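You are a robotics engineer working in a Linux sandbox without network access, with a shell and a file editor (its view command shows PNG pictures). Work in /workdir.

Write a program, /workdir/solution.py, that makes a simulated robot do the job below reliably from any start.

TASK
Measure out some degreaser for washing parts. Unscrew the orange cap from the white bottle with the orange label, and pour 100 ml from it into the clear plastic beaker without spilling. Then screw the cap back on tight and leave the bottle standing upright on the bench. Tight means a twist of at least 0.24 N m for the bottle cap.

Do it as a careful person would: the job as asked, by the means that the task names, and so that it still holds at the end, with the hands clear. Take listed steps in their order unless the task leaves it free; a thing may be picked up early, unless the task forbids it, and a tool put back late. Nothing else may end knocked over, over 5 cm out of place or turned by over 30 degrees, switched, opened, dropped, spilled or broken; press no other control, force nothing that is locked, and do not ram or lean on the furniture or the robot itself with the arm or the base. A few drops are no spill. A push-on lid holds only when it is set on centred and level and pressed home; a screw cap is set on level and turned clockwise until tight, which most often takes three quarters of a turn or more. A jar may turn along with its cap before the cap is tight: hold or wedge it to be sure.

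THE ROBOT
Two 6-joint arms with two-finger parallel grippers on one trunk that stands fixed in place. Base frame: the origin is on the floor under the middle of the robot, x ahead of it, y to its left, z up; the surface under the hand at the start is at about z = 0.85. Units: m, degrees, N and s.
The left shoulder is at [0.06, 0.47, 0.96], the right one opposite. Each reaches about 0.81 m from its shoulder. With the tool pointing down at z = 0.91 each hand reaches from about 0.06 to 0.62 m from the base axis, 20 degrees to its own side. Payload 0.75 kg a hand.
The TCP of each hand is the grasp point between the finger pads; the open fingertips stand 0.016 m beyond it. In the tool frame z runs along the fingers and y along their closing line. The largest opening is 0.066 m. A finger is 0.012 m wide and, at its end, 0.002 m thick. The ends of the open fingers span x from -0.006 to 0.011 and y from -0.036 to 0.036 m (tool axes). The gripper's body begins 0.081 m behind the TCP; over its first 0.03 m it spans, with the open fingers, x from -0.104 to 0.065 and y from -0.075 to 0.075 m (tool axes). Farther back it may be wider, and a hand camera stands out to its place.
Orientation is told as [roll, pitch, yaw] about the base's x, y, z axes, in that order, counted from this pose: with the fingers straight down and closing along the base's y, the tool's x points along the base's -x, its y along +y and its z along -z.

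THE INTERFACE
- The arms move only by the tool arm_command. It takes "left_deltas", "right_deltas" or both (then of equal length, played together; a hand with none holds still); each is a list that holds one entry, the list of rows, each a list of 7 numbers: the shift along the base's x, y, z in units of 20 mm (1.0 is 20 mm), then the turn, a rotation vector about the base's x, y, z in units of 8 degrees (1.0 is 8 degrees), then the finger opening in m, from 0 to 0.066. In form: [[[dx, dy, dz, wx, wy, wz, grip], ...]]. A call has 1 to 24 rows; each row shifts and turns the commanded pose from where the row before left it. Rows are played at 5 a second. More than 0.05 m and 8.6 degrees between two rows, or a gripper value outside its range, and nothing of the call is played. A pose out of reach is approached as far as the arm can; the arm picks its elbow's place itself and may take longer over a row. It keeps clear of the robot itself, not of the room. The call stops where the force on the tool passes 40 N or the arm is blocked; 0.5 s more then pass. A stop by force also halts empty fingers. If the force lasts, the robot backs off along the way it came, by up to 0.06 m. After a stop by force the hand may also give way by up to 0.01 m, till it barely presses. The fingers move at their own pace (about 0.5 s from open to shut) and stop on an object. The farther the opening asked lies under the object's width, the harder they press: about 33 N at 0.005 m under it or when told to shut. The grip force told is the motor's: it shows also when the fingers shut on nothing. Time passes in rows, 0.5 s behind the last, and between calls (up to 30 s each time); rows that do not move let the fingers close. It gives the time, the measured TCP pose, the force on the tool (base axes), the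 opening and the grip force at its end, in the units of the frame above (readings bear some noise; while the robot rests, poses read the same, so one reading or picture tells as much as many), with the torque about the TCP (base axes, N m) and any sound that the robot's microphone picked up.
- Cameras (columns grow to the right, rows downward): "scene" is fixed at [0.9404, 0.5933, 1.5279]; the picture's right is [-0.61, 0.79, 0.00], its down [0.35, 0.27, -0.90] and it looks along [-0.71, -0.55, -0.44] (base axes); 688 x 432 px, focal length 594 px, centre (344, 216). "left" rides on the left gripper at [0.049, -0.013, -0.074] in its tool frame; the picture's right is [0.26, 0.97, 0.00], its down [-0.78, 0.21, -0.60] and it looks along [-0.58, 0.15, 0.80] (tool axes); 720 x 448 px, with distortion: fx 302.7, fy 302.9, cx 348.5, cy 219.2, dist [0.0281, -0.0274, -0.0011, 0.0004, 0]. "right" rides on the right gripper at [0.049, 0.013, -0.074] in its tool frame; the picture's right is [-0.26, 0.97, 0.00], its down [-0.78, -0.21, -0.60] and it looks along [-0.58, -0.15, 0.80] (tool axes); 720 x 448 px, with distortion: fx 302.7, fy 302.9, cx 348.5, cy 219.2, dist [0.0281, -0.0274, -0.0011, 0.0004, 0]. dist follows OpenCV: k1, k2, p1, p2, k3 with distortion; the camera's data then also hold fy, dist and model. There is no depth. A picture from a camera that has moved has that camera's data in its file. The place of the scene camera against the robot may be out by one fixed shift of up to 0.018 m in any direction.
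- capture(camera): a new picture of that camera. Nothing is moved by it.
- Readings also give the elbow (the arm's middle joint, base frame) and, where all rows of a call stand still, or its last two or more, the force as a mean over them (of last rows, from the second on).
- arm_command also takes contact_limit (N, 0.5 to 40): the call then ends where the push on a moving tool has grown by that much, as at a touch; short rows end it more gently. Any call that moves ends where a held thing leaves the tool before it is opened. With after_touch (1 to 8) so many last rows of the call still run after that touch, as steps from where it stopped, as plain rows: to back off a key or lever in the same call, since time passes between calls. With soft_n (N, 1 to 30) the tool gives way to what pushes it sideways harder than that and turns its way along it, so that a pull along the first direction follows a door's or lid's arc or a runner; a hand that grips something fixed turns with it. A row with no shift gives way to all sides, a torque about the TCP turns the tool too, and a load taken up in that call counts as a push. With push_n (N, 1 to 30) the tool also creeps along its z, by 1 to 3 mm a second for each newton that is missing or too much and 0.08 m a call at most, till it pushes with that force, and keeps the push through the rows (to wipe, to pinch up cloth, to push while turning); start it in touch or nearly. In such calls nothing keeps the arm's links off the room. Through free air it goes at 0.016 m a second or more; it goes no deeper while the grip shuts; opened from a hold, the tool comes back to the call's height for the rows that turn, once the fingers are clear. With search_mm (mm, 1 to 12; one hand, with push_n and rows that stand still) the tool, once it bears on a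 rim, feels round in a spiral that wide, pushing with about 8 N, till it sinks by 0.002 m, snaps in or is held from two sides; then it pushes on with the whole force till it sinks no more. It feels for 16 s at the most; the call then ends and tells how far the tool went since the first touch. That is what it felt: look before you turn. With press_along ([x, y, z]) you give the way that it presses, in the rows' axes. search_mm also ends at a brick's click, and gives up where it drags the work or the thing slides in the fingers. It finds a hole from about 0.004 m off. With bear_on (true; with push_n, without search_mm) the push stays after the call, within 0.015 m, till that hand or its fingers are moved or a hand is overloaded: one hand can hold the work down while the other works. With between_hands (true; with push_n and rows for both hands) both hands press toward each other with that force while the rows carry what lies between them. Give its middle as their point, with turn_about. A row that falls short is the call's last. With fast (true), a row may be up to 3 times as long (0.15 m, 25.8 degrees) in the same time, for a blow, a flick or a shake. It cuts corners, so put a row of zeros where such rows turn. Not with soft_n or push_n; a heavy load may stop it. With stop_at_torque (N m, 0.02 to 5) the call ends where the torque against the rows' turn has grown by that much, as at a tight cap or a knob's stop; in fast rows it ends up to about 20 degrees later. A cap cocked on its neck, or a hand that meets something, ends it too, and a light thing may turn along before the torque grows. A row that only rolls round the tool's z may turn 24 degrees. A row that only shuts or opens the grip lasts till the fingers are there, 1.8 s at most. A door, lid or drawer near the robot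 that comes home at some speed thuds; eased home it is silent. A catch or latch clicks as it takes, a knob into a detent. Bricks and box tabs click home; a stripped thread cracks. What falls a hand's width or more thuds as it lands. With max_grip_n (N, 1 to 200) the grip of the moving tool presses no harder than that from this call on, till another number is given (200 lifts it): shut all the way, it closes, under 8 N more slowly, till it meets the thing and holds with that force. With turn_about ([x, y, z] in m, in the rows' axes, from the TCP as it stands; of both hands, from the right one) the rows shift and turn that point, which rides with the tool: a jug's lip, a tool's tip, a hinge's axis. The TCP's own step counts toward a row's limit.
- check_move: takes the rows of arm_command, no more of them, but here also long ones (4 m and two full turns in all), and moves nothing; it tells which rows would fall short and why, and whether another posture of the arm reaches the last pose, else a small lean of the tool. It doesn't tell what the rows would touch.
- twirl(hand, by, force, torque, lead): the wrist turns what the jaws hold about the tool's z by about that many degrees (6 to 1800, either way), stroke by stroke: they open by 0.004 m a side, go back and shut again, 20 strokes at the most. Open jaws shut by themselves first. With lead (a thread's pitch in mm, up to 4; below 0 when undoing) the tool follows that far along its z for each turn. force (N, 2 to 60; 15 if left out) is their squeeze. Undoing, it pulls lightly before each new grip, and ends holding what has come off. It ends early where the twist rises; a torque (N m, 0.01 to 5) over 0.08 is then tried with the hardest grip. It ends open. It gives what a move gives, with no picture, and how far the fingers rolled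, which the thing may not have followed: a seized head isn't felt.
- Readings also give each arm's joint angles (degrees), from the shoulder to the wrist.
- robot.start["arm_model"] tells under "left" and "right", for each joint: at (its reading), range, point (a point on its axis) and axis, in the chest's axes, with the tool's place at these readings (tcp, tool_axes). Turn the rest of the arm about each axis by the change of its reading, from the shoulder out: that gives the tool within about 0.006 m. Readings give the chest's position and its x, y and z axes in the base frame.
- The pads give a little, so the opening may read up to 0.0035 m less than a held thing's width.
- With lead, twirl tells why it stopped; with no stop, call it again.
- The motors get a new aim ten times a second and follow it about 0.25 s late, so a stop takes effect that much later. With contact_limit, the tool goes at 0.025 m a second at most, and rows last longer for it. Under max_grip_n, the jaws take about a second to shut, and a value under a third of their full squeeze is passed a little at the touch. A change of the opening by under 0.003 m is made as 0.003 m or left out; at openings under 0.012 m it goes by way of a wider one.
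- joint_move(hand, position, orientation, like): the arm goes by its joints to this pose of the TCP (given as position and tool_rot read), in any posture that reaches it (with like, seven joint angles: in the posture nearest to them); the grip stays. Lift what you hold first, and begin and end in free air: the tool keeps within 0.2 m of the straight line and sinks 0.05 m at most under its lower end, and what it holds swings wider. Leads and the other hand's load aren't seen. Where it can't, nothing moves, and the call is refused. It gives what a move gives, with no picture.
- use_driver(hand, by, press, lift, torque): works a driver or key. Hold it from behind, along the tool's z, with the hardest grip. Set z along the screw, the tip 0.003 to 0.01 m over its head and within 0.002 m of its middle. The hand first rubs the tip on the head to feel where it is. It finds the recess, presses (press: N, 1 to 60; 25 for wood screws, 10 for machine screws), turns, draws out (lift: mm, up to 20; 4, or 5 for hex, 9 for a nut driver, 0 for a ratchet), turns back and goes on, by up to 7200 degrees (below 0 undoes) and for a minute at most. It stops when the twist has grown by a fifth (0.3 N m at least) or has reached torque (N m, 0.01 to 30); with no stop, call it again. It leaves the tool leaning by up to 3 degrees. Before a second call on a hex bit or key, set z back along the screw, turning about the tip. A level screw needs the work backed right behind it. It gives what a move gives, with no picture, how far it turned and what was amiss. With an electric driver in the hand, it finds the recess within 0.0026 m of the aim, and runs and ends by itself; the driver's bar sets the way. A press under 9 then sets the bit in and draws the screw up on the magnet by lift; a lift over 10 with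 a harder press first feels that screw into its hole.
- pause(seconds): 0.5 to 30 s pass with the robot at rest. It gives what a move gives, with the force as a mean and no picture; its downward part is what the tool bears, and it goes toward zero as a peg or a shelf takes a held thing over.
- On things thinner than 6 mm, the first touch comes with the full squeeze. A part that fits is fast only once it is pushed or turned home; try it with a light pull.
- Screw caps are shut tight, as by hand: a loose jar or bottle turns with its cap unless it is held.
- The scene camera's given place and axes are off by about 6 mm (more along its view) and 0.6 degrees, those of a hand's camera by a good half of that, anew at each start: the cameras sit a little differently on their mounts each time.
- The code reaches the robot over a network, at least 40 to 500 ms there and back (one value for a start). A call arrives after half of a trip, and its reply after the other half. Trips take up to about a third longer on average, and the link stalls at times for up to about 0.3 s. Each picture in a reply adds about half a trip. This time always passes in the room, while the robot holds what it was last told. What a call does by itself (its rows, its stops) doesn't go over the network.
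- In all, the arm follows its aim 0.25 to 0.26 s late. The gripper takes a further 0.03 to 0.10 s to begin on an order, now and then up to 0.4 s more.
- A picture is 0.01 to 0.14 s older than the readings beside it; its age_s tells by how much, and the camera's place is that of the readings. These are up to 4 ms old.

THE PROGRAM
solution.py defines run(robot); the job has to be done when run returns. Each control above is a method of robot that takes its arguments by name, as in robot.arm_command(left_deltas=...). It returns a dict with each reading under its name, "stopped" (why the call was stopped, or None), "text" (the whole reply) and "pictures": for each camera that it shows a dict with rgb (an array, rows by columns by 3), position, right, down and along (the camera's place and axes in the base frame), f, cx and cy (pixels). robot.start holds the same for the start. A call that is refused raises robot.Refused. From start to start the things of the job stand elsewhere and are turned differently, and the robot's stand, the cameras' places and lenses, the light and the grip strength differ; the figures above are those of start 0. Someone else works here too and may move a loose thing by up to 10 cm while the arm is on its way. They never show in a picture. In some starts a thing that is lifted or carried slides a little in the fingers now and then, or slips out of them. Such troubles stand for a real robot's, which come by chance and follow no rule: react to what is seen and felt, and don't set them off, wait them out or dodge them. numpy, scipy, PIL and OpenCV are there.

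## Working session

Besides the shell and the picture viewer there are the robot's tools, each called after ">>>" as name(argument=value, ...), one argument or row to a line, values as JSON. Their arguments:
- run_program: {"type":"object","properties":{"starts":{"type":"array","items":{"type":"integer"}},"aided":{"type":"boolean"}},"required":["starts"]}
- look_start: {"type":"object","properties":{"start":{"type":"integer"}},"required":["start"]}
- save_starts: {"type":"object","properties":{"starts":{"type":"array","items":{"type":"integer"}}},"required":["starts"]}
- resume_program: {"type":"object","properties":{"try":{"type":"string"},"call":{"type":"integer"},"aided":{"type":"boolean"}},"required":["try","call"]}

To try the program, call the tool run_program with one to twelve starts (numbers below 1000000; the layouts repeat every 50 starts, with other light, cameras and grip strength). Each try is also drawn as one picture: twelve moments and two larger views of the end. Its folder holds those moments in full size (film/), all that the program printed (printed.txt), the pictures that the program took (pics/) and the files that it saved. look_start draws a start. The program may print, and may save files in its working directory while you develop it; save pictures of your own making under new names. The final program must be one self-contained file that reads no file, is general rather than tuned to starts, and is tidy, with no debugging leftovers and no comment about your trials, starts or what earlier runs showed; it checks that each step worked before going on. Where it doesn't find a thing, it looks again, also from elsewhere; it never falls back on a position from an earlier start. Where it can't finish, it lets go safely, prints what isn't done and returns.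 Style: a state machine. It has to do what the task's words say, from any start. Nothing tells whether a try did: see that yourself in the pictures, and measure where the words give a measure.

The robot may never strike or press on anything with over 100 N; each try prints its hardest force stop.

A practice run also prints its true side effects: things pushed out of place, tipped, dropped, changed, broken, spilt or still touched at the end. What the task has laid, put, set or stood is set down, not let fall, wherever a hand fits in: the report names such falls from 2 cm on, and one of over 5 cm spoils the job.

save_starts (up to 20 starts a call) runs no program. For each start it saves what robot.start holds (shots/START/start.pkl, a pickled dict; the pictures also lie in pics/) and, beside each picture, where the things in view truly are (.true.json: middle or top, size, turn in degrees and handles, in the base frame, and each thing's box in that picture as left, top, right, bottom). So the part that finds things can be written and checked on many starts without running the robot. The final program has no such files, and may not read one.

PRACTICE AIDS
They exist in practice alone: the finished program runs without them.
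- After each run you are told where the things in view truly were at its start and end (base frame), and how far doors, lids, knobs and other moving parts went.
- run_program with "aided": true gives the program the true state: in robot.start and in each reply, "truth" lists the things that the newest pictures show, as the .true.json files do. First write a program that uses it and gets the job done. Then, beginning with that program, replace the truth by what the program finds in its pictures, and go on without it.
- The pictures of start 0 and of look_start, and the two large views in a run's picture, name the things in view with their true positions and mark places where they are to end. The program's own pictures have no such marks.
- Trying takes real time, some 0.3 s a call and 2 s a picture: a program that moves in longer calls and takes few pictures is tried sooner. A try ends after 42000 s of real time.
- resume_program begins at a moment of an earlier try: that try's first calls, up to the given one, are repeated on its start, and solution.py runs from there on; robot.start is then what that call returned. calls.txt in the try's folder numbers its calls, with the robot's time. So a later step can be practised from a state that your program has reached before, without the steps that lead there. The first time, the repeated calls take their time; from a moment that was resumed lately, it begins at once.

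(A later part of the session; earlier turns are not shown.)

>>> run_program(
  starts=[28,2,27,6,0,54,55,57,58,63,65,72],
  aided=true,
)

```text
start 28: the program ran to its end; ended at 407 s after 327 calls; force stops 0; side effects: none; picture: runs/049_start28/film.png
truly, at the start (base frame, m): degreaser bottle middle [0.495, 0.157, 0.944], turned -81.0 degrees; wash beaker middle [0.419, -0.214, 0.895], turned 112.0 degrees; microfibre cloth middle [0.48, -0.562, 0.853], its own corners [[0.37, -0.467, 0.854], [0.385, -0.669, 0.853], [0.589, -0.657, 0.855], [0.576, -0.452, 0.856]], 100% lying open; nail brush middle [0.62, -0.42, 0.867], turned -5.0 degrees; handlebar display middle [0.483, 0.9, 0.865], turned -90.0 degrees
truly, at the end (base frame, m): degreaser bottle middle [0.403, 0.171, 0.944], turned -83.0 degrees; wash beaker middle [0.419, -0.214, 0.895], turned 112.0 degrees; bottle cap middle [0.403, 0.171, 1.034], turned -13.0 degrees; green harness display connector middle [0.67, 0.201, 0.876], turned -59.0 degrees; harness branch middle [0.679, 0.249, 0.869]; right brake handle middle [0.713, 0.106, 0.862], turned to -0.0 degrees (shut 0.0, open 22.0); harness branch middle [0.682, 0.244, 0.865]; harness cable middle [0.69, 0.219, 0.859]; left brake handle middle [0.733, -0.012, 0.862], turned to -0.0 degrees (shut 0.0, open 22.0)
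truly, parts that move: right brake handle turns from 0 (shut) to 22 (open) degrees: -0 at the start, -0 to -0 on the way, -0 at the end; left brake handle turns from 0 (shut) to 22 (open) degrees: -0 at the start, -0 to -0 on the way, -0 at the end; left barrel adjuster turns from 0 (shut) to 1800 (open) degrees: 0 at the start, 0 to 0 on the way, 0 at the end
59 the bottle has slid in the fingers
326 Done: about 99 ml poured, cap tight, bottle standing

start 2: the program ran to its end; ended at 382 s after 244 calls; force stops 0; side effects: degreaser/cap on the floor; picture: runs/049_start2/film.png
truly, at the start (base frame, m): degreaser bottle middle [0.408, 0.056, 0.944], turned -26.0 degrees; wash beaker middle [0.473, -0.075, 0.895], turned -170.0 degrees; bottle cap middle [0.408, 0.056, 1.033], turned -26.0 degrees; yellow harness brake connector middle [0.599, 0.189, 0.865], turned -60.0 degrees; blue-ringed harness throttle connector middle [0.609, 0.203, 0.868], turned -80.0 degrees; green harness display connector middle [0.62, 0.201, 0.876], turned -59.0 degrees; yellow-ringed harness brake connector middle [0.607, 0.228, 0.864], turned -121.0 degrees; wiring harness middle [0.595, 0.239, 0.857], turned 163.0 degrees; harness branch middle [0.629, 0.249, 0.869]; harness branch middle [0.632, 0.244, 0.865]; harness branch middle [0.633, 0.247, 0.858]; harness cable middle [0.64, 0.218, 0.859]
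truly, at the end (base frame, m): degreaser bottle middle [0.388, 0.145, 0.944], turned 6.0 degrees; wash beaker middle [0.473, -0.075, 0.895], turned -170.0 degrees; yellow harness brake connector middle [0.599, 0.189, 0.865], turned -60.0 degrees; blue-ringed harness throttle connector middle [0.609, 0.203, 0.868], turned -80.0 degrees; test lead plug middle [0.591, 0.566, 0.855], turned 96.0 degrees; green harness display connector middle [0.62, 0.201, 0.876], turned -59.0 degrees; yellow-ringed harness brake connector middle [0.607, 0.228, 0.864], turned -121.0 degrees; wiring harness middle [0.595, 0.239, 0.857], turned 163.0 degrees; right brake handle middle [0.663, 0.105, 0.862], turned to -0.0 degrees (shut 0.0, open 22.0); harness branch middle [0.629, 0.249, 0.869]; harness branch middle [0.632, 0.244, 0.865]; harness cable middle [0.64, 0.218, 0.859]; harness branch middle [0.633, 0.247, 0.858]; harness branch middle [0.639, 0.24, 0.859]; brake lever lead middle [0.699, 0.058, 0.855]; left brake lever middle [0.702, 0.052, 0.865], turned -90.0 degrees
truly, parts that move: left brake handle turns from 0 (shut) to 22 (open) degrees: -0 at the start, -0 to -0 on the way, -0 at the end; right brake handle turns from 0 (shut) to 22 (open) degrees: -0 at the start, -0 to -0 on the way, -0 at the end
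223 the bottle has slid in the fingers
230 offer: the cap is not in the left hand
230 the cap has slipped from the left hand
243 Not done: the cap is not screwed back on tight; the bottle was not seen standing free

start 27: the program ran to its end; ended at 353 s after 278 calls; force stops 0; side effects: none; picture: runs/049_start27/film.png
truly, at the start (base frame, m): degreaser bottle middle [0.441, 0.167, 0.944], turned -84.0 degrees; wash beaker middle [0.452, -0.043, 0.895], turned -174.0 degrees; bottle cap middle [0.441, 0.167, 1.033], turned -84.0 degrees; microfibre cloth middle [0.43, -0.512, 0.853], its own corners [[0.32, -0.417, 0.854], [0.335, -0.619, 0.853], [0.539, -0.607, 0.855], [0.526, -0.402, 0.856]], 100% lying open; nail brush middle [0.57, -0.37, 0.867], turned -5.0 degrees; yellow harness brake connector middle [0.599, 0.239, 0.865], turned -60.0 degrees; blue-ringed harness throttle connector middle [0.609, 0.253, 0.868], turned -80.0 degrees; green harness display connector middle [0.62, 0.251, 0.876], turned -59.0 degrees; yellow-ringed harness brake connector middle [0.607, 0.278, 0.864], turned -121.0 degrees; wiring harness middle [0.595, 0.289, 0.857], turned 163.0 degrees; sponge middle [0.53, -0.68, 0.866]; lock ring middle [0.6, -0.28, 0.9], turned -90.0 degrees; harness branch middle [0.629, 0.299, 0.869]; harness branch middle [0.632, 0.294, 0.865]
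truly, at the end (base frame, m): degreaser bottle middle [0.377, 0.155, 0.944], turned -79.0 degrees; wash beaker middle [0.452, -0.043, 0.895], turned -174.0 degrees; bottle cap middle [0.377, 0.155, 1.034], turned -126.0 degrees; wiring harness middle [0.595, 0.289, 0.857], turned 163.0 degrees; yellow-ringed harness brake connector middle [0.607, 0.278, 0.864], turned -121.0 degrees; harness branch middle [0.629, 0.299, 0.869]; yellow harness brake connector middle [0.599, 0.239, 0.865], turned -60.0 degrees; harness branch middle [0.632, 0.294, 0.865]; blue-ringed harness throttle connector middle [0.609, 0.253, 0.868], turned -80.0 degrees; green harness display connector middle [0.62, 0.251, 0.876], turned -59.0 degrees; harness branch middle [0.633, 0.297, 0.858]; test lead plug middle [0.591, 0.616, 0.855], turned 96.0 degrees; harness branch middle [0.639, 0.29, 0.859]; harness cable middle [0.64, 0.269, 0.859]; right brake handle middle [0.663, 0.156, 0.862], turned to -0.0 degrees (shut 0.0, open 22.0); left brake handle middle [0.683, 0.038, 0.862], turned to -0.0 degrees (shut 0.0, open 22.0)
truly, parts that move: left brake handle turns from 0 (shut) to 22 (open) degrees: -0 at the start, -0 to -0 on the way, -0 at the end; right brake handle turns from 0 (shut) to 22 (open) degrees: -0 at the start, -0 to -0 on the way, -0 at the end; left barrel adjuster turns from 0 (shut) to 1800 (open) degrees: 0 at the start, 0 to 0 on the way, 0 at the end
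277 Done: about 98 ml poured, cap tight, bottle standing

start 6: the program ran to its end; ended at 480 s after 273 calls; force stops 0; side effects: none; picture: runs/049_start6/film.png
truly, at the start (base frame, m): degreaser bottle middle [0.463, 0.0, 0.944], turned 153.0 degrees; wash beaker middle [0.361, -0.236, 0.895], turned -129.0 degrees; bottle cap middle [0.463, 0.0, 1.033], turned 153.0 degrees; lock ring middle [0.55, -0.33, 0.9], turned -90.0 degrees; yellow harness brake connector middle [0.549, 0.189, 0.865], turned -60.0 degrees; blue-ringed harness throttle connector middle [0.559, 0.203, 0.868], turned -80.0 degrees; green harness display connector middle [0.57, 0.201, 0.876], turned -59.0 degrees; yellow-ringed harness brake connector middle [0.557, 0.228, 0.864], turned -121.0 degrees; wiring harness middle [0.545, 0.239, 0.857], turned 163.0 degrees; nail brush middle [0.52, -0.42, 0.867], turned -5.0 degrees; harness branch middle [0.579, 0.249, 0.869]; harness branch middle [0.582, 0.244, 0.865]; harness main connector middle [0.594, 0.188, 0.856], turned 56.0 degrees; right brake handle middle [0.613, 0.106, 0.862], turned to -0.0 degrees (shut 0.0, open 22.0); harness cable middle [0.59, 0.219, 0.859]; harness branch middle [0.583, 0.247, 0.858]
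truly, at the end (base frame, m): degreaser bottle middle [0.363, 0.145, 0.944], turned 180.0 degrees; wash beaker middle [0.361, -0.236, 0.895], turned -129.0 degrees; bottle cap middle [0.363, 0.145, 1.034], turned -115.0 degrees; right brake handle middle [0.613, 0.106, 0.862], turned to -0.0 degrees (shut 0.0, open 22.0); chainring middle [0.697, 0.39, 0.86], turned 95.0 degrees; left brake handle middle [0.633, -0.012, 0.862], turned to -0.0 degrees (shut 0.0, open 22.0); brake lever lead middle [0.649, 0.058, 0.855]; left brake lever middle [0.652, 0.052, 0.865], turned -90.0 degrees; right brake lever middle [0.675, 0.13, 0.865], turned -90.0 degrees; right barrel adjuster middle [0.678, 0.178, 0.865], turned to 0.0 degrees (shut 0.0, open 1800.0); left barrel adjuster middle [0.702, 0.062, 0.865], turned to 0.0 degrees (shut 0.0, open 1800.0)
truly, parts that move: right brake handle turns from 0 (shut) to 22 (open) degrees: -0 at the start, -0 to -0 on the way, -0 at the end; left brake handle turns from 0 (shut) to 22 (open) degrees: -0 at the start, -0 to -0 on the way, -0 at the end; left barrel adjuster turns from 0 (shut) to 1800 (open) degrees: 0 at the start, 0 to 0 on the way, 0 at the end; right barrel adjuster turns from 0 (shut) to 1800 (open) degrees: 0 at the start, 0 to 0 on the way, 0 at the end
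219 the bottle has slid in the fingers
272 Done: about 99 ml poured, cap tight, bottle standing

start 0: the program ran to its end; ended at 365 s after 234 calls; force stops 0; side effects: none; picture: runs/049_start0/film.png
truly, at the start (base frame, m): degreaser bottle middle [0.462, -0.044, 0.944], turned 11.0 degrees; wash beaker middle [0.512, -0.183, 0.895], turned -12.0 degrees; bottle cap middle [0.462, -0.044, 1.033], turned 11.0 degrees; test lead plug middle [0.591, 0.516, 0.855], turned 96.0 degrees; lock ring middle [0.6, -0.38, 0.9], turned -90.0 degrees
truly, at the end (base frame, m): degreaser bottle middle [0.386, 0.153, 0.944], turned 47.0 degrees; wash beaker middle [0.512, -0.183, 0.895], turned -12.0 degrees; bottle cap middle [0.371, 0.327, 0.858], turned -126.0 degrees; green harness display connector middle [0.62, 0.151, 0.876], turned -59.0 degrees; harness branch middle [0.629, 0.199, 0.869]; harness branch middle [0.632, 0.194, 0.865]; harness cable middle [0.64, 0.168, 0.859]; right brake handle middle [0.663, 0.055, 0.862], turned to -0.0 degrees (shut 0.0, open 22.0); left brake handle middle [0.683, -0.063, 0.862], turned to -0.0 degrees (shut 0.0, open 22.0); right brake lever middle [0.725, 0.08, 0.865], turned -90.0 degrees; chainring middle [0.747, 0.34, 0.86], turned 95.0 degrees; right barrel adjuster middle [0.728, 0.127, 0.865], turned to 0.0 degrees (shut 0.0, open 1800.0)
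truly, parts that move: left brake handle turns from 0 (shut) to 22 (open) degrees: -0 at the start, -0 to -0 on the way, -0 at the end; right brake handle turns from 0 (shut) to 22 (open) degrees: -0 at the start, -0 to -0 on the way, -0 at the end; right barrel adjuster turns from 0 (shut) to 1800 (open) degrees: 0 at the start, 0 to 0 on the way, 0 at the end
233 Not done: the cap is not screwed back on tight; the bottle was not seen standing free

start 54: the program ran to its end; ended at 463 s after 314 calls; force stops 0; side effects: none; picture: runs/049_start54/film.png
truly, at the start (base frame, m): degreaser bottle middle [0.351, 0.096, 0.944], turned 88.0 degrees; wash beaker middle [0.319, -0.14, 0.895], turned 11.0 degrees; bottle cap middle [0.351, 0.096, 1.033], turned 88.0 degrees; yellow harness brake connector middle [0.549, 0.139, 0.865], turned -60.0 degrees; blue-ringed harness throttle connector middle [0.559, 0.153, 0.868], turned -80.0 degrees; yellow-ringed harness brake connector middle [0.557, 0.178, 0.864], turned -121.0 degrees; green harness display connector middle [0.57, 0.151, 0.876], turned -59.0 degrees; wiring harness middle [0.545, 0.189, 0.857], turned 163.0 degrees; harness branch middle [0.579, 0.199, 0.869]; harness branch middle [0.582, 0.194, 0.865]; harness branch middle [0.583, 0.197, 0.858]; harness cable middle [0.59, 0.169, 0.859]; right brake handle middle [0.613, 0.056, 0.862], turned to -0.0 degrees (shut 0.0, open 22.0)
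truly, at the end (base frame, m): degreaser bottle middle [0.342, 0.135, 0.944], turned 99.0 degrees; wash beaker middle [0.319, -0.14, 0.895], turned 10.0 degrees; bottle cap middle [0.342, 0.135, 1.034], turned 105.0 degrees; test lead plug middle [0.541, 0.516, 0.855], turned 96.0 degrees; harness cable middle [0.59, 0.169, 0.859]; right brake handle middle [0.613, 0.056, 0.862], turned to -0.0 degrees (shut 0.0, open 22.0); chainring middle [0.697, 0.34, 0.86], turned 95.0 degrees; right brake lever middle [0.675, 0.08, 0.865], turned -90.0 degrees; right barrel adjuster middle [0.678, 0.128, 0.865], turned to 0.0 degrees (shut 0.0, open 1800.0)
truly, parts that move: right brake handle turns from 0 (shut) to 22 (open) degrees: -0 at the start, -0 to -0 on the way, -0 at the end; left brake handle turns from 0 (shut) to 22 (open) degrees: -0 at the start, -0 to -0 on the way, -0 at the end; left barrel adjuster turns from 0 (shut) to 1800 (open) degrees: 0 at the start, 0 to 0 on the way, 0 at the end; run button slides from 0 (shut) to 4 (open) mm: -0 at the start, -0 to -0 on the way, -0 at the end; right barrel adjuster turns from 0 (shut) to 1800 (open) degrees: 0 at the start, 0 to 0 on the way, 0 at the end
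39 the bottle has slid in the fingers
232 the cap has not taken its thread
313 Done: about 100 ml poured, cap tight, bottle standing

start 55: the program ran to its end; ended at 528 s after 375 calls; force stops 0; side effects: none; picture: runs/049_start55/film.png
truly, at the start (base frame, m): degreaser bottle middle [0.38, 0.169, 0.944], turned 26.0 degrees; wash beaker middle [0.361, 0.015, 0.895], turned 126.0 degrees; bottle cap middle [0.38, 0.169, 1.033], turned 26.0 degrees; microfibre cloth middle [0.43, -0.512, 0.853], its own corners [[0.32, -0.417, 0.854], [0.335, -0.619, 0.853], [0.539, -0.607, 0.855], [0.526, -0.402, 0.856]], 100% lying open; wiring harness middle [0.595, 0.289, 0.857], turned 163.0 degrees; yellow-ringed harness brake connector middle [0.607, 0.278, 0.864], turned -121.0 degrees; nail brush middle [0.57, -0.37, 0.867], turned -5.0 degrees; blue-ringed harness throttle connector middle [0.609, 0.253, 0.868], turned -80.0 degrees; yellow harness brake connector middle [0.599, 0.239, 0.865], turned -60.0 degrees; green harness display connector middle [0.62, 0.251, 0.876], turned -59.0 degrees; harness branch middle [0.629, 0.299, 0.869]; harness branch middle [0.632, 0.294, 0.865]; harness branch middle [0.633, 0.297, 0.858]; sponge middle [0.53, -0.68, 0.866]; harness cable middle [0.64, 0.269, 0.859]; lock ring middle [0.6, -0.28, 0.9], turned -90.0 degrees
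truly, at the end (base frame, m): degreaser bottle middle [0.344, 0.135, 0.944], turned 13.0 degrees; wash beaker middle [0.363, 0.014, 0.895], turned 126.0 degrees; bottle cap middle [0.344, 0.135, 1.034], turned 20.0 degrees; wiring harness middle [0.595, 0.289, 0.857], turned 163.0 degrees; yellow-ringed harness brake connector middle [0.607, 0.278, 0.864], turned -121.0 degrees; green harness display connector middle [0.62, 0.251, 0.876], turned -59.0 degrees; yellow harness brake connector middle [0.599, 0.239, 0.865], turned -60.0 degrees; test lead plug middle [0.591, 0.616, 0.855], turned 96.0 degrees; harness cable middle [0.64, 0.269, 0.859]
truly, parts that move: left brake handle turns from 0 (shut) to 22 (open) degrees: -0 at the start, -0 to -0 on the way, -0 at the end; right brake handle turns from 0 (shut) to 22 (open) degrees: -0 at the start, -0 to -0 on the way, -0 at the end
82 the bottle has slid in the fingers
112 the bottle has slid in the fingers
325 the cap has not taken its thread
374 Done: about 99 ml poured, cap tight, bottle standing

start 57: the program ran to its end; ended at 341 s after 252 calls; force stops 0; side effects: none; picture: runs/049_start57/film.png
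truly, at the start (base frame, m): degreaser bottle middle [0.476, 0.086, 0.944], turned 72.0 degrees; wash beaker middle [0.541, -0.056, 0.895], turned 170.0 degrees; bottle cap middle [0.476, 0.086, 1.033], turned 72.0 degrees; yellow harness brake connector middle [0.649, 0.189, 0.865], turned -60.0 degrees
truly, at the end (base frame, m): degreaser bottle middle [0.395, 0.156, 0.944], turned 95.0 degrees; wash beaker middle [0.541, -0.056, 0.895], turned 170.0 degrees; bottle cap middle [0.395, 0.156, 1.034], turned 167.0 degrees; yellow harness brake connector middle [0.649, 0.189, 0.865], turned -60.0 degrees; test lead plug middle [0.641, 0.566, 0.855], turned 96.0 degrees; green harness display connector middle [0.67, 0.201, 0.876], turned -59.0 degrees; yellow-ringed harness brake connector middle [0.657, 0.228, 0.864], turned -121.0 degrees; wiring harness middle [0.645, 0.239, 0.857], turned 163.0 degrees; harness branch middle [0.679, 0.249, 0.869]; right brake handle middle [0.713, 0.106, 0.862], turned to -0.0 degrees (shut 0.0, open 22.0); harness branch middle [0.682, 0.244, 0.865]; harness main connector middle [0.694, 0.188, 0.856], turned 56.0 degrees; harness cable middle [0.69, 0.219, 0.859]; harness branch middle [0.683, 0.247, 0.858]; harness branch middle [0.689, 0.24, 0.859]; left brake handle middle [0.733, -0.012, 0.862], turned to -0.0 degrees (shut 0.0, open 22.0)
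truly, parts that move: left brake handle turns from 0 (shut) to 22 (open) degrees: -0 at the start, -0 to -0 on the way, -0 at the end; right brake handle turns from 0 (shut) to 22 (open) degrees: -0 at the start, -0 to -0 on the way, -0 at the end
251 Done: about 104 ml poured, cap tight, bottle standing

start 58: the program ran to its end; ended at 377 s after 247 calls; force stops 0; side effects: none; picture: runs/049_start58/film.png
truly, at the start (base frame, m): degreaser bottle middle [0.487, -0.032, 0.944], turned -137.0 degrees; wash beaker middle [0.399, -0.227, 0.895], turned 59.0 degrees; bottle cap middle [0.487, -0.032, 1.033], turned -137.0 degrees; yellow harness brake connector middle [0.549, 0.139, 0.865], turned -60.0 degrees; blue-ringed harness throttle connector middle [0.559, 0.153, 0.868], turned -80.0 degrees; lock ring middle [0.55, -0.38, 0.9], turned -90.0 degrees; green harness display connector middle [0.57, 0.151, 0.876], turned -59.0 degrees; yellow-ringed harness brake connector middle [0.557, 0.178, 0.864], turned -121.0 degrees; wiring harness middle [0.545, 0.189, 0.857], turned 163.0 degrees; harness branch middle [0.579, 0.199, 0.869]; harness branch middle [0.582, 0.194, 0.865]; harness cable middle [0.59, 0.169, 0.859]; harness main connector middle [0.594, 0.138, 0.856], turned 56.0 degrees; harness branch middle [0.583, 0.197, 0.858]; harness branch middle [0.589, 0.19, 0.859]; right brake handle middle [0.613, 0.056, 0.862], turned to -0.0 degrees (shut 0.0, open 22.0)
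truly, at the end (base frame, m): degreaser bottle middle [0.372, 0.131, 0.944], turned -106.0 degrees; wash beaker middle [0.399, -0.227, 0.895], turned 59.0 degrees; bottle cap middle [0.372, 0.131, 1.034], turned -44.0 degrees; yellow harness brake connector middle [0.549, 0.139, 0.865], turned -60.0 degrees; green harness display connector middle [0.57, 0.151, 0.876], turned -59.0 degrees; test lead plug middle [0.541, 0.516, 0.855], turned 96.0 degrees; yellow-ringed harness brake connector middle [0.557, 0.178, 0.864], turned -121.0 degrees; wiring harness middle [0.545, 0.189, 0.857], turned 163.0 degrees; harness branch middle [0.579, 0.199, 0.869]; harness main connector middle [0.594, 0.138, 0.856], turned 56.0 degrees; right brake handle middle [0.613, 0.056, 0.862], turned to -0.0 degrees (shut 0.0, open 22.0); harness branch middle [0.582, 0.194, 0.865]; harness cable middle [0.59, 0.169, 0.859]; harness branch middle [0.583, 0.197, 0.858]; harness branch middle [0.589, 0.19, 0.859]; left brake handle middle [0.633, -0.062, 0.862], turned to -0.0 degrees (shut 0.0, open 22.0)
truly, parts that move: right brake handle turns from 0 (shut) to 22 (open) degrees: -0 at the start, -0 to -0 on the way, -0 at the end; left brake handle turns from 0 (shut) to 22 (open) degrees: -0 at the start, -0 to -0 on the way, -0 at the end; left barrel adjuster turns from 0 (shut) to 1800 (open) degrees: 0 at the start, 0 to 0 on the way, 0 at the end; right barrel adjuster turns from 0 (shut) to 1800 (open) degrees: 0 at the start, 0 to 0 on the way, 0 at the end
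246 Done: about 100 ml poured, cap tight, bottle standing

start 63: the program ran to its end; ended at 380 s after 257 calls; force stops 0; side effects: none; picture: runs/049_start63/film.png
truly, at the start (base frame, m): degreaser bottle middle [0.549, 0.072, 0.944], turned -97.0 degrees; wash beaker middle [0.447, -0.133, 0.895], turned 76.0 degrees; bottle cap middle [0.549, 0.072, 1.033], turned -97.0 degrees
truly, at the end (base frame, m): degreaser bottle middle [0.399, 0.159, 0.944], turned -77.0 degrees; wash beaker middle [0.447, -0.133, 0.895], turned 76.0 degrees; bottle cap middle [0.399, 0.159, 1.034], turned -5.0 degrees; yellow harness brake connector middle [0.649, 0.189, 0.865], turned -60.0 degrees; green harness display connector middle [0.67, 0.201, 0.876], turned -59.0 degrees; yellow-ringed harness brake connector middle [0.657, 0.228, 0.864], turned -121.0 degrees; wiring harness middle [0.645, 0.239, 0.857], turned 163.0 degrees; harness branch middle [0.679, 0.249, 0.869]; right brake handle middle [0.713, 0.105, 0.862], turned to -0.0 degrees (shut 0.0, open 22.0); harness branch middle [0.682, 0.244, 0.865]; harness main connector middle [0.694, 0.187, 0.856], turned 56.0 degrees; harness cable middle [0.69, 0.218, 0.859]; harness branch middle [0.683, 0.247, 0.858]; harness branch middle [0.689, 0.24, 0.859]
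truly, parts that move: left brake handle turns from 0 (shut) to 22 (open) degrees: -0 at the start, -0 to -0 on the way, -0 at the end; right brake handle turns from 0 (shut) to 22 (open) degrees: -0 at the start, -0 to -0 on the way, -0 at the end
256 Done: about 99 ml poured, cap tight, bottle standing

start 65: the program ran to its end; ended at 475 s after 299 calls; force stops 0; side effects: none; picture: runs/049_start65/film.png
truly, at the start (base frame, m): degreaser bottle middle [0.458, 0.063, 0.944], turned -151.0 degrees; wash beaker middle [0.537, -0.127, 0.895], turned -110.0 degrees; bottle cap middle [0.458, 0.063, 1.033], turned -151.0 degrees; yellow harness brake connector middle [0.599, 0.189, 0.865], turned -60.0 degrees
truly, at the end (base frame, m): degreaser bottle middle [0.383, 0.152, 0.944], turned -143.0 degrees; wash beaker middle [0.537, -0.127, 0.895], turned -110.0 degrees; bottle cap middle [0.383, 0.152, 1.034], turned 71.0 degrees; yellow harness brake connector middle [0.599, 0.189, 0.865], turned -60.0 degrees; blue-ringed harness throttle connector middle [0.609, 0.203, 0.868], turned -80.0 degrees; test lead plug middle [0.591, 0.566, 0.855], turned 96.0 degrees; green harness display connector middle [0.62, 0.201, 0.876], turned -59.0 degrees; yellow-ringed harness brake connector middle [0.607, 0.228, 0.864], turned -121.0 degrees; wiring harness middle [0.595, 0.239, 0.857], turned 163.0 degrees; harness branch middle [0.629, 0.249, 0.869]; right brake handle middle [0.663, 0.106, 0.862], turned to -0.0 degrees (shut 0.0, open 22.0); harness main connector middle [0.644, 0.188, 0.856], turned 56.0 degrees; harness branch middle [0.632, 0.244, 0.865]; harness cable middle [0.64, 0.219, 0.859]; harness branch middle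 [0.633, 0.247, 0.858]; harness branch middle [0.639, 0.24, 0.859]
truly, parts that move: left brake handle turns from 0 (shut) to 22 (open) degrees: -0 at the start, -0 to -0 on the way, -0 at the end; right brake handle turns from 0 (shut) to 22 (open) degrees: -0 at the start, -0 to -0 on the way, -0 at the end; left barrel adjuster turns from 0 (shut) to 1800 (open) degrees: 0 at the start, 0 to 0 on the way, 0 at the end
298 Done: about 99 ml poured, cap tight, bottle standing

start 72: the program ran to its end; ended at 398 s after 264 calls; force stops 0; side effects: none; picture: runs/049_start72/film.png
truly, at the start (base frame, m): degreaser bottle middle [0.526, 0.085, 0.944], turned 116.0 degrees; wash beaker middle [0.496, -0.203, 0.895], turned 136.0 degrees; bottle cap middle [0.526, 0.085, 1.033], turned 116.0 degrees
truly, at the end (base frame, m): degreaser bottle middle [0.442, 0.18, 0.944], turned 125.0 degrees; wash beaker middle [0.496, -0.203, 0.895], turned 136.0 degrees; bottle cap middle [0.442, 0.18, 1.034], turned -164.0 degrees; green harness display connector middle [0.72, 0.201, 0.876], turned -59.0 degrees; yellow-ringed harness brake connector middle [0.707, 0.228, 0.864], turned -121.0 degrees; wiring harness middle [0.695, 0.239, 0.857], turned 163.0 degrees; harness branch middle [0.729, 0.249, 0.869]; harness branch middle [0.732, 0.244, 0.865]; harness cable middle [0.74, 0.219, 0.859]; right brake handle middle [0.763, 0.106, 0.862], turned to -0.0 degrees (shut 0.0, open 22.0)
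truly, parts that move: left brake handle turns from 0 (shut) to 22 (open) degrees: -0 at the start, -0 to -0 on the way, -0 at the end; right brake handle turns from 0 (shut) to 22 (open) degrees: -0 at the start, -0 to -0 on the way, -0 at the end; right barrel adjuster turns from 0 (shut) to 1800 (open) degrees: 0 at the start, 0 to 0 on the way, 0 at the end; left barrel adjuster turns from 0 (shut) to 1800 (open) degrees: 0 at the start, 0 to 0 on the way, 0 at the end
263 Done: about 99 ml poured, cap tight, bottle standing
```

```bash
cd /workdir; grep -vE "hover|sight_spout|haul" runs/049_start2/log.txt | sed -E 's/edge=[0-9.]+ off.*w=/w=/' | cut -c1-260 | sed -n '8,200p' | awk '!/gauge/ || NR%5==0'; sed -n 190,232p runs/049_start2/calls.txt | tr '\n' ';'
```

```text
== 24 t=37.6 grasp
[28 t=46.0] note_standing held=88.9 b=[0.401  0.065  0.8548] right p=[0.3988 0.0652 0.9437] aim-p=[-1.  1.  7.] w=0.0624 q=[69.3, 42.1, 0.0, 90.4, 49.9, -56.3, -35.2] tle=[0.408, 0.055, 0.944]/0/-26 cap=[0.408, 0.055, 1.033]/0/-26 ker=[0.473, -0.075, 0.895]/0/
== 28 t=46.0 bring
[29 t=46.0] look_round [ 0.4598 -0.0687  0.9498] to_room=[ 0.0096 -0.002   0.    ] bench=0.8608 edge=0.283 gap=0.118 tle=[0.408, 0.055, 0.944]/0/-26 cap=[0.408, 0.055, 1.034]/0/-26 ker=[0.473, -0.075, 0.895]/0/-170
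[33 t=55.4] lift right p=[0.398  0.065  0.9561] aim-p=[ 0.  1. 43.] w=0.0624 q=[69.3, 39.3, 0.0, 90.6, 53.6, -52.4, -40.8]
   land from right p=[0.3744 0.1491 0.9642] aim-p=[ 3.  1. 20.] w=0.0624  to right p=[0.3751 0.1487 0.9423] aim-p=[2. 1. 6.] w=0.0624 q=[
[41 t=66.2] note_standing held=87.5 b=[0.3777 0.1517 0.8548] right p=[0.3751 0.1487 0.9423] aim-p=[2. 1. 6.] w=0.0624 q=[66.0, 47.5, 0.0, 80.7, 15.5, -41.8, -12.5] tle=[0.387, 0.14, 0.945]/2/0 cap=[0.387, 0.136, 1.034]/2/0 ker=[0.473, -0.075, 0.895]/0/-170
== 41 t=66.2 bring
[42 t=66.2] look_round [ 0.4579 -0.0648  0.953 ] to_room=[ 0.0136 -0.0043  0.    ] bench=0.8640 edge=0.284 gap=0.094 tle=[0.387, 0.14, 0.945]/2/0 cap=[0.387, 0.137, 1.034]/2/0 ker=[0.473, -0.075, 0.895]/0/-170
== 42 t=66.2 centre
[45 t=72.8] sight_cap in tool [-12.2885  -7.5555  71.7902] [-0.1752 -0.0254] cam=0.59 sup=[0.98 0.97] left p=[0.3772 0.1624 1.1105] aim-p=[-0. -1.  6.] w=0.066 q=[44.0, 12.9, 0.0, 63.7, 0.3, 96.2, -0.1]
== 46 t=75.6 unscrew
[49 t=79.6] sight_cap in tool [-0.9329 -2.8912 37.8787] [ 0.0028 -0.0009] cam=0.59 sup=[1.   0.86] left p=[0.3881 0.1388 1.0794] aim-p=[-0.  0.  7.] w=0.066 q=[45.9, 26.6, 0.0, 48.5, -1.5, 108.0, -164.6]
[55 t=87.2] sight_cap in tool [ 0.6958  0.9018 24.4934] [ 0.0081 -0.    ] cam=0.59 sup=[1.   0.86] left p=[0.389  0.1432 1.0663] aim-p=[-3.  2. 19.] w=0.066 q=[45.4, 24.8, 0.0, 54.0, -1.3, 104.1, -164.6]
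[63 t=97.1] sight_cap in tool [1.3147 0.6149 5.5199] [0.0061 0.0007] cam=0.59 sup=[0.98 0.88] left p=[0.3884 0.1436 1.0473] aim-p=[ 0.  0. 13.] w=0.066 q=[45.4, 23.9, 0.0, 59.1, -1.2, 100.0, -164.4]
[71 t=106.3] sight_cap in tool [-0.513  -0.5362 -1.6562] [-0.0062 -0.0047] cam=0.59 sup=[0.96 0.88] left p=[0.3898 0.1421 1.0404] aim-p=[-3.  2. 13.] w=0.066 q=[45.3, 24.7, 0.0, 59.1, -1.2, 99.8, -164.4]
[79 t=116.0] sight_cap in tool [-1.3422 -0.3688  5.305 ] [0.0109 0.0016] cam=0.59 sup=[0.98 0.86] left p=[0.3905 0.1419 1.0471] aim-p=[-3.  2. 18.] w=0.066 q=[45.3, 24.2, 0.0, 58.7, -1.1, 99.8, -164.4]
[87 t=125.4] sight_cap in tool [0.0917 2.2858 5.8702] [0.0074 0.0015] cam=0.59 sup=[0.97 0.86] left p=[0.3908 0.1446 1.0479] aim-p=[-1. -1.  7.] w=0.066 q=[45.0, 24.1, 0.0, 58.7, -1.1, 100.2, -164.8]
[88 t=129.2] take_cap left p=[0.3902 0.1438 1.0482] aim-p=[-0.  0.  7.] w=0.0323 q=[45.1, 24.1, 0.0, 58.6, -1.1, 100.2, -164.7] gf=33.1 tle=[0.388, 0.141, 0.944]/1/0 cap=[0.389, 0.14, 1.034]/1/0 ker=[0.473, -0.075, 0.895]/0/-170
[94 t=140.2] sight_mouth cap [-0.7709  0.2209  7.1456] [0.0074 0.0015] mouth in cap [ -0.603   -0.5649 161.6992] [-0.0098  0.0159] tle=[0.388, 0.141, 0.944]/1/0 cap=[0.389, 0.139, 1.062]/1/-33 ker=[0.473, -0.075, 0.895]/0/-170
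[95 t=142.7] pull_cap True left p=[0.3915 0.1426 1.117 ] aim-p=[-1. -0.  5.] w=0.0323 q=[45.1, 30.7, 0.0, 33.8, -1.2, 118.1, 164.9]
== 95 t=142.7 carry
[97 t=144.6] look_round [ 0.4579 -0.0648  0.953 ] to_room=[ 0.0136 -0.0043  0.    ] bench=0.8640 edge=0.284 gap=0.094 tle=[0.388, 0.141, 0.944]/1/0 cap=[0.427, 0.428, 1.137]/10/-64 ker=[0.473, -0.075, 0.895]/0/-170
[102 t=151.7] lift right p=[0.3765 0.15   0.958 ] aim-p=[ 1. -0. 51.] w=0.0624 q=[65.9, 44.4, 0.0, 80.5, 18.0, -35.1, -15.1]
== 105 t=160.6 take_aim
[114 t=173.9] find_hold ('h=89.6 at=[ 0.4 -0.3 -6.3] lean=-3.9 side=-0.1', array([0.84, 0.74, 1.  ])) was h=87.5 at=[0. 0. 0.] lean=0.0 side=-0.0 w 0.0611 0.0624
[124 t=191.0] take_aim way=2 rim=[ 0.466  -0.0634  0.946 ] dry=[-0.63 -0.58 -0.59 -0.65 -0.66 -0.63 -0.61 -0.63 -0.64 -0.62 -0.61 -0.62 -0.63 -0.61] tle=[0.48, -0.169, 1.012]/57/-34 cap=[0.352, 0.033, 0.95]/42/63 ker=[0.473, -0.075, 0.895]/0/-170
== 124 t=191.0 pour
[127 t=193.9] gauge tilt 61.8/60.5 V=0.0 sup=[1.   0.85] cap=[-0.3  0.4 14.6] w=0.0611
[137 t=204.8] gauge tilt 74.5/73.9 V=0.0 sup=[0.93 0.97 0.94] cap=[-0.4  0.5 14.8] w=0.0614
[147 t=215.9] gauge tilt 81.2/81.8 V=0.0 sup=[0.93 0.88 0.85] cap=[-0.6  0.3 14.7] w=0.0611
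[157 t=226.5] gauge tilt 83.4/84.1 V=52.9 sup=[0.9  0.85 0.85] cap=[-0.7  0.5 14.6] w=0.0611
[167 t=237.0] gauge tilt 84.4/84.9 V=65.1 sup=[0.92 0.92 0.85] cap=[-0.8  0.4 14.4] w=0.0611
== 174 t=245.2 top_up
[176 t=248.1] gauge tilt 80.4/81.2 V=84.8 sup=[0.89 0.91 0.79] cap=[-0.4  0.5 14.5] w=0.0611
[196 t=299.1] gauge tilt 81.9/82.1 V=97.1 sup=[0.91 0.94 0.84] cap=[-0.5  0.3 14.7] w=0.0611
== 200 t=307.4 put_back
  [210] !! joint_move ['stopped (left hand): the held thing left the tool; the commanded pose is now the measured one']
  [210] ~~ heard: thud
== 210 t=325.7 bring
[211 t=325.7] look_round [ 0.4579 -0.0647  0.953 ] to_room=[ 0.0136 -0.0043  0.    ] bench=0.8640 edge=0.284 gap=0.094 tle=[0.478, -0.081, 1.084]/2/-53 cap=[0.29, 0.509, 0.871]/97/-45 ker=[0.473, -0.075, 0.895]/0/-170
  [212] ~~ heard: thud, thud
   land from right p=[0.3742 0.1523 0.9967] aim-p=[ 2.  1. 14.] w=0.0601  to right p=[0.3736 0.1511 0.9471] aim-p=[3. 2. 3.] w=0.0601 q=[
[223 t=348.2] note_standing held=92.3 b=[0.3763 0.1543 0.8548] right p=[0.3736 0.1511 0.9471] aim-p=[3. 2. 3.] w=0.0601 q=[66.2, 47.1, 0.0, 80.3, 16.1, -41.0, -13.0] tle=[0.38, 0.135, 0.946]/6/3 cap=[0.29, 0.509, 0.871]/97/-45 ker=[0.473, -0.075, 0.895]/0/-170
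== 223 t=348.2 regrip
PRINT the bottle has slid in the fingers
[225 t=352.3] note_standing held=92.5 b=[0.3767 0.1542 0.8548] right p=[0.3738 0.1511 0.9473] aim-p=[2. 2. 3.] w=0.0634 q=[66.2, 47.1, 0.0, 80.3, 16.0, -41.1, -13.1] tle=[0.388, 0.144, 0.944]/0/6 cap=[0.29, 0.509, 0.871]/97/-45 ker=[0.473, -0.075, 0.895]/0/-17
== 225 t=352.3 bring
[226 t=352.3] look_round [ 0.458  -0.0648  0.953 ] to_room=[ 0.0136 -0.0043  0.    ] bench=0.8640 edge=0.284 gap=0.093 tle=[0.388, 0.144, 0.944]/0/6 cap=[0.29, 0.509, 0.871]/97/-45 ker=[0.473, -0.075, 0.895]/0/-170
== 226 t=352.3 offer
[230 t=359.1] SETBACK the cap is not in the left hand left p=[0.3751 0.1567 1.1105] aim-p=[ 0. -2.  5.] w=0.0 q=[44.8, 13.7, 0.0, 62.5, 0.1, 96.8, 164.8] right p=[0.3738 0.151  0.9473] aim-p=[2. 2. 3.] w=0.0634 q=[66.2, 47.1, 0.0, 80.3, 16.0, -41.1, -13.1] tle
PRINT offer: the cap is not in the left hand
== 230 t=359.1 take_stock
PRINT the cap has slipped from the left hand
== 230 t=359.1 give_up
PRINT Not done: the cap is not screwed back on tight; the bottle was not seen standing free
190 286.5 s arm_command;191 289.3 s pause;192 289.7 s capture;193 291.4 s arm_command;194 296.2 s arm_command;195 299.1 s pause;196 299.4 s capture;197 301.0 s arm_command;198 304.6 s arm_command;199 307.4 s pause;200 307.8 s capture;201 309.6 s arm_command;202 311.0 s arm_command;203 312.3 s arm_command;204 313.9 s arm_command;205 315.6 s arm_command;206 317.4 s arm_command;207 318.7 s arm_command;208 320.3 s arm_command;209 322.5 s arm_command;210 325.7 s joint_move;211 326.0 s capture;212 332.9 s arm_command;213 335.7 s arm_command;214 337.0 s arm_command;215 338.2 s arm_command;216 339.4 s arm_command;217 340.7 s arm_command;218 341.9 s arm_command;219 343.2 s arm_command;220 344.4 s arm_command;221 345.7 s arm_command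;222 346.9 s arm_command;223 348.2 s arm_command;224 350.7 s arm_command;225 352.3 s arm_command;226 352.6 s capture;227 356.8 s joint_move;228 357.8 s arm_command;229 359.1 s pause;230 359.5 s capture;231 361.1 s arm_command;232 362.8 s arm_command;
```

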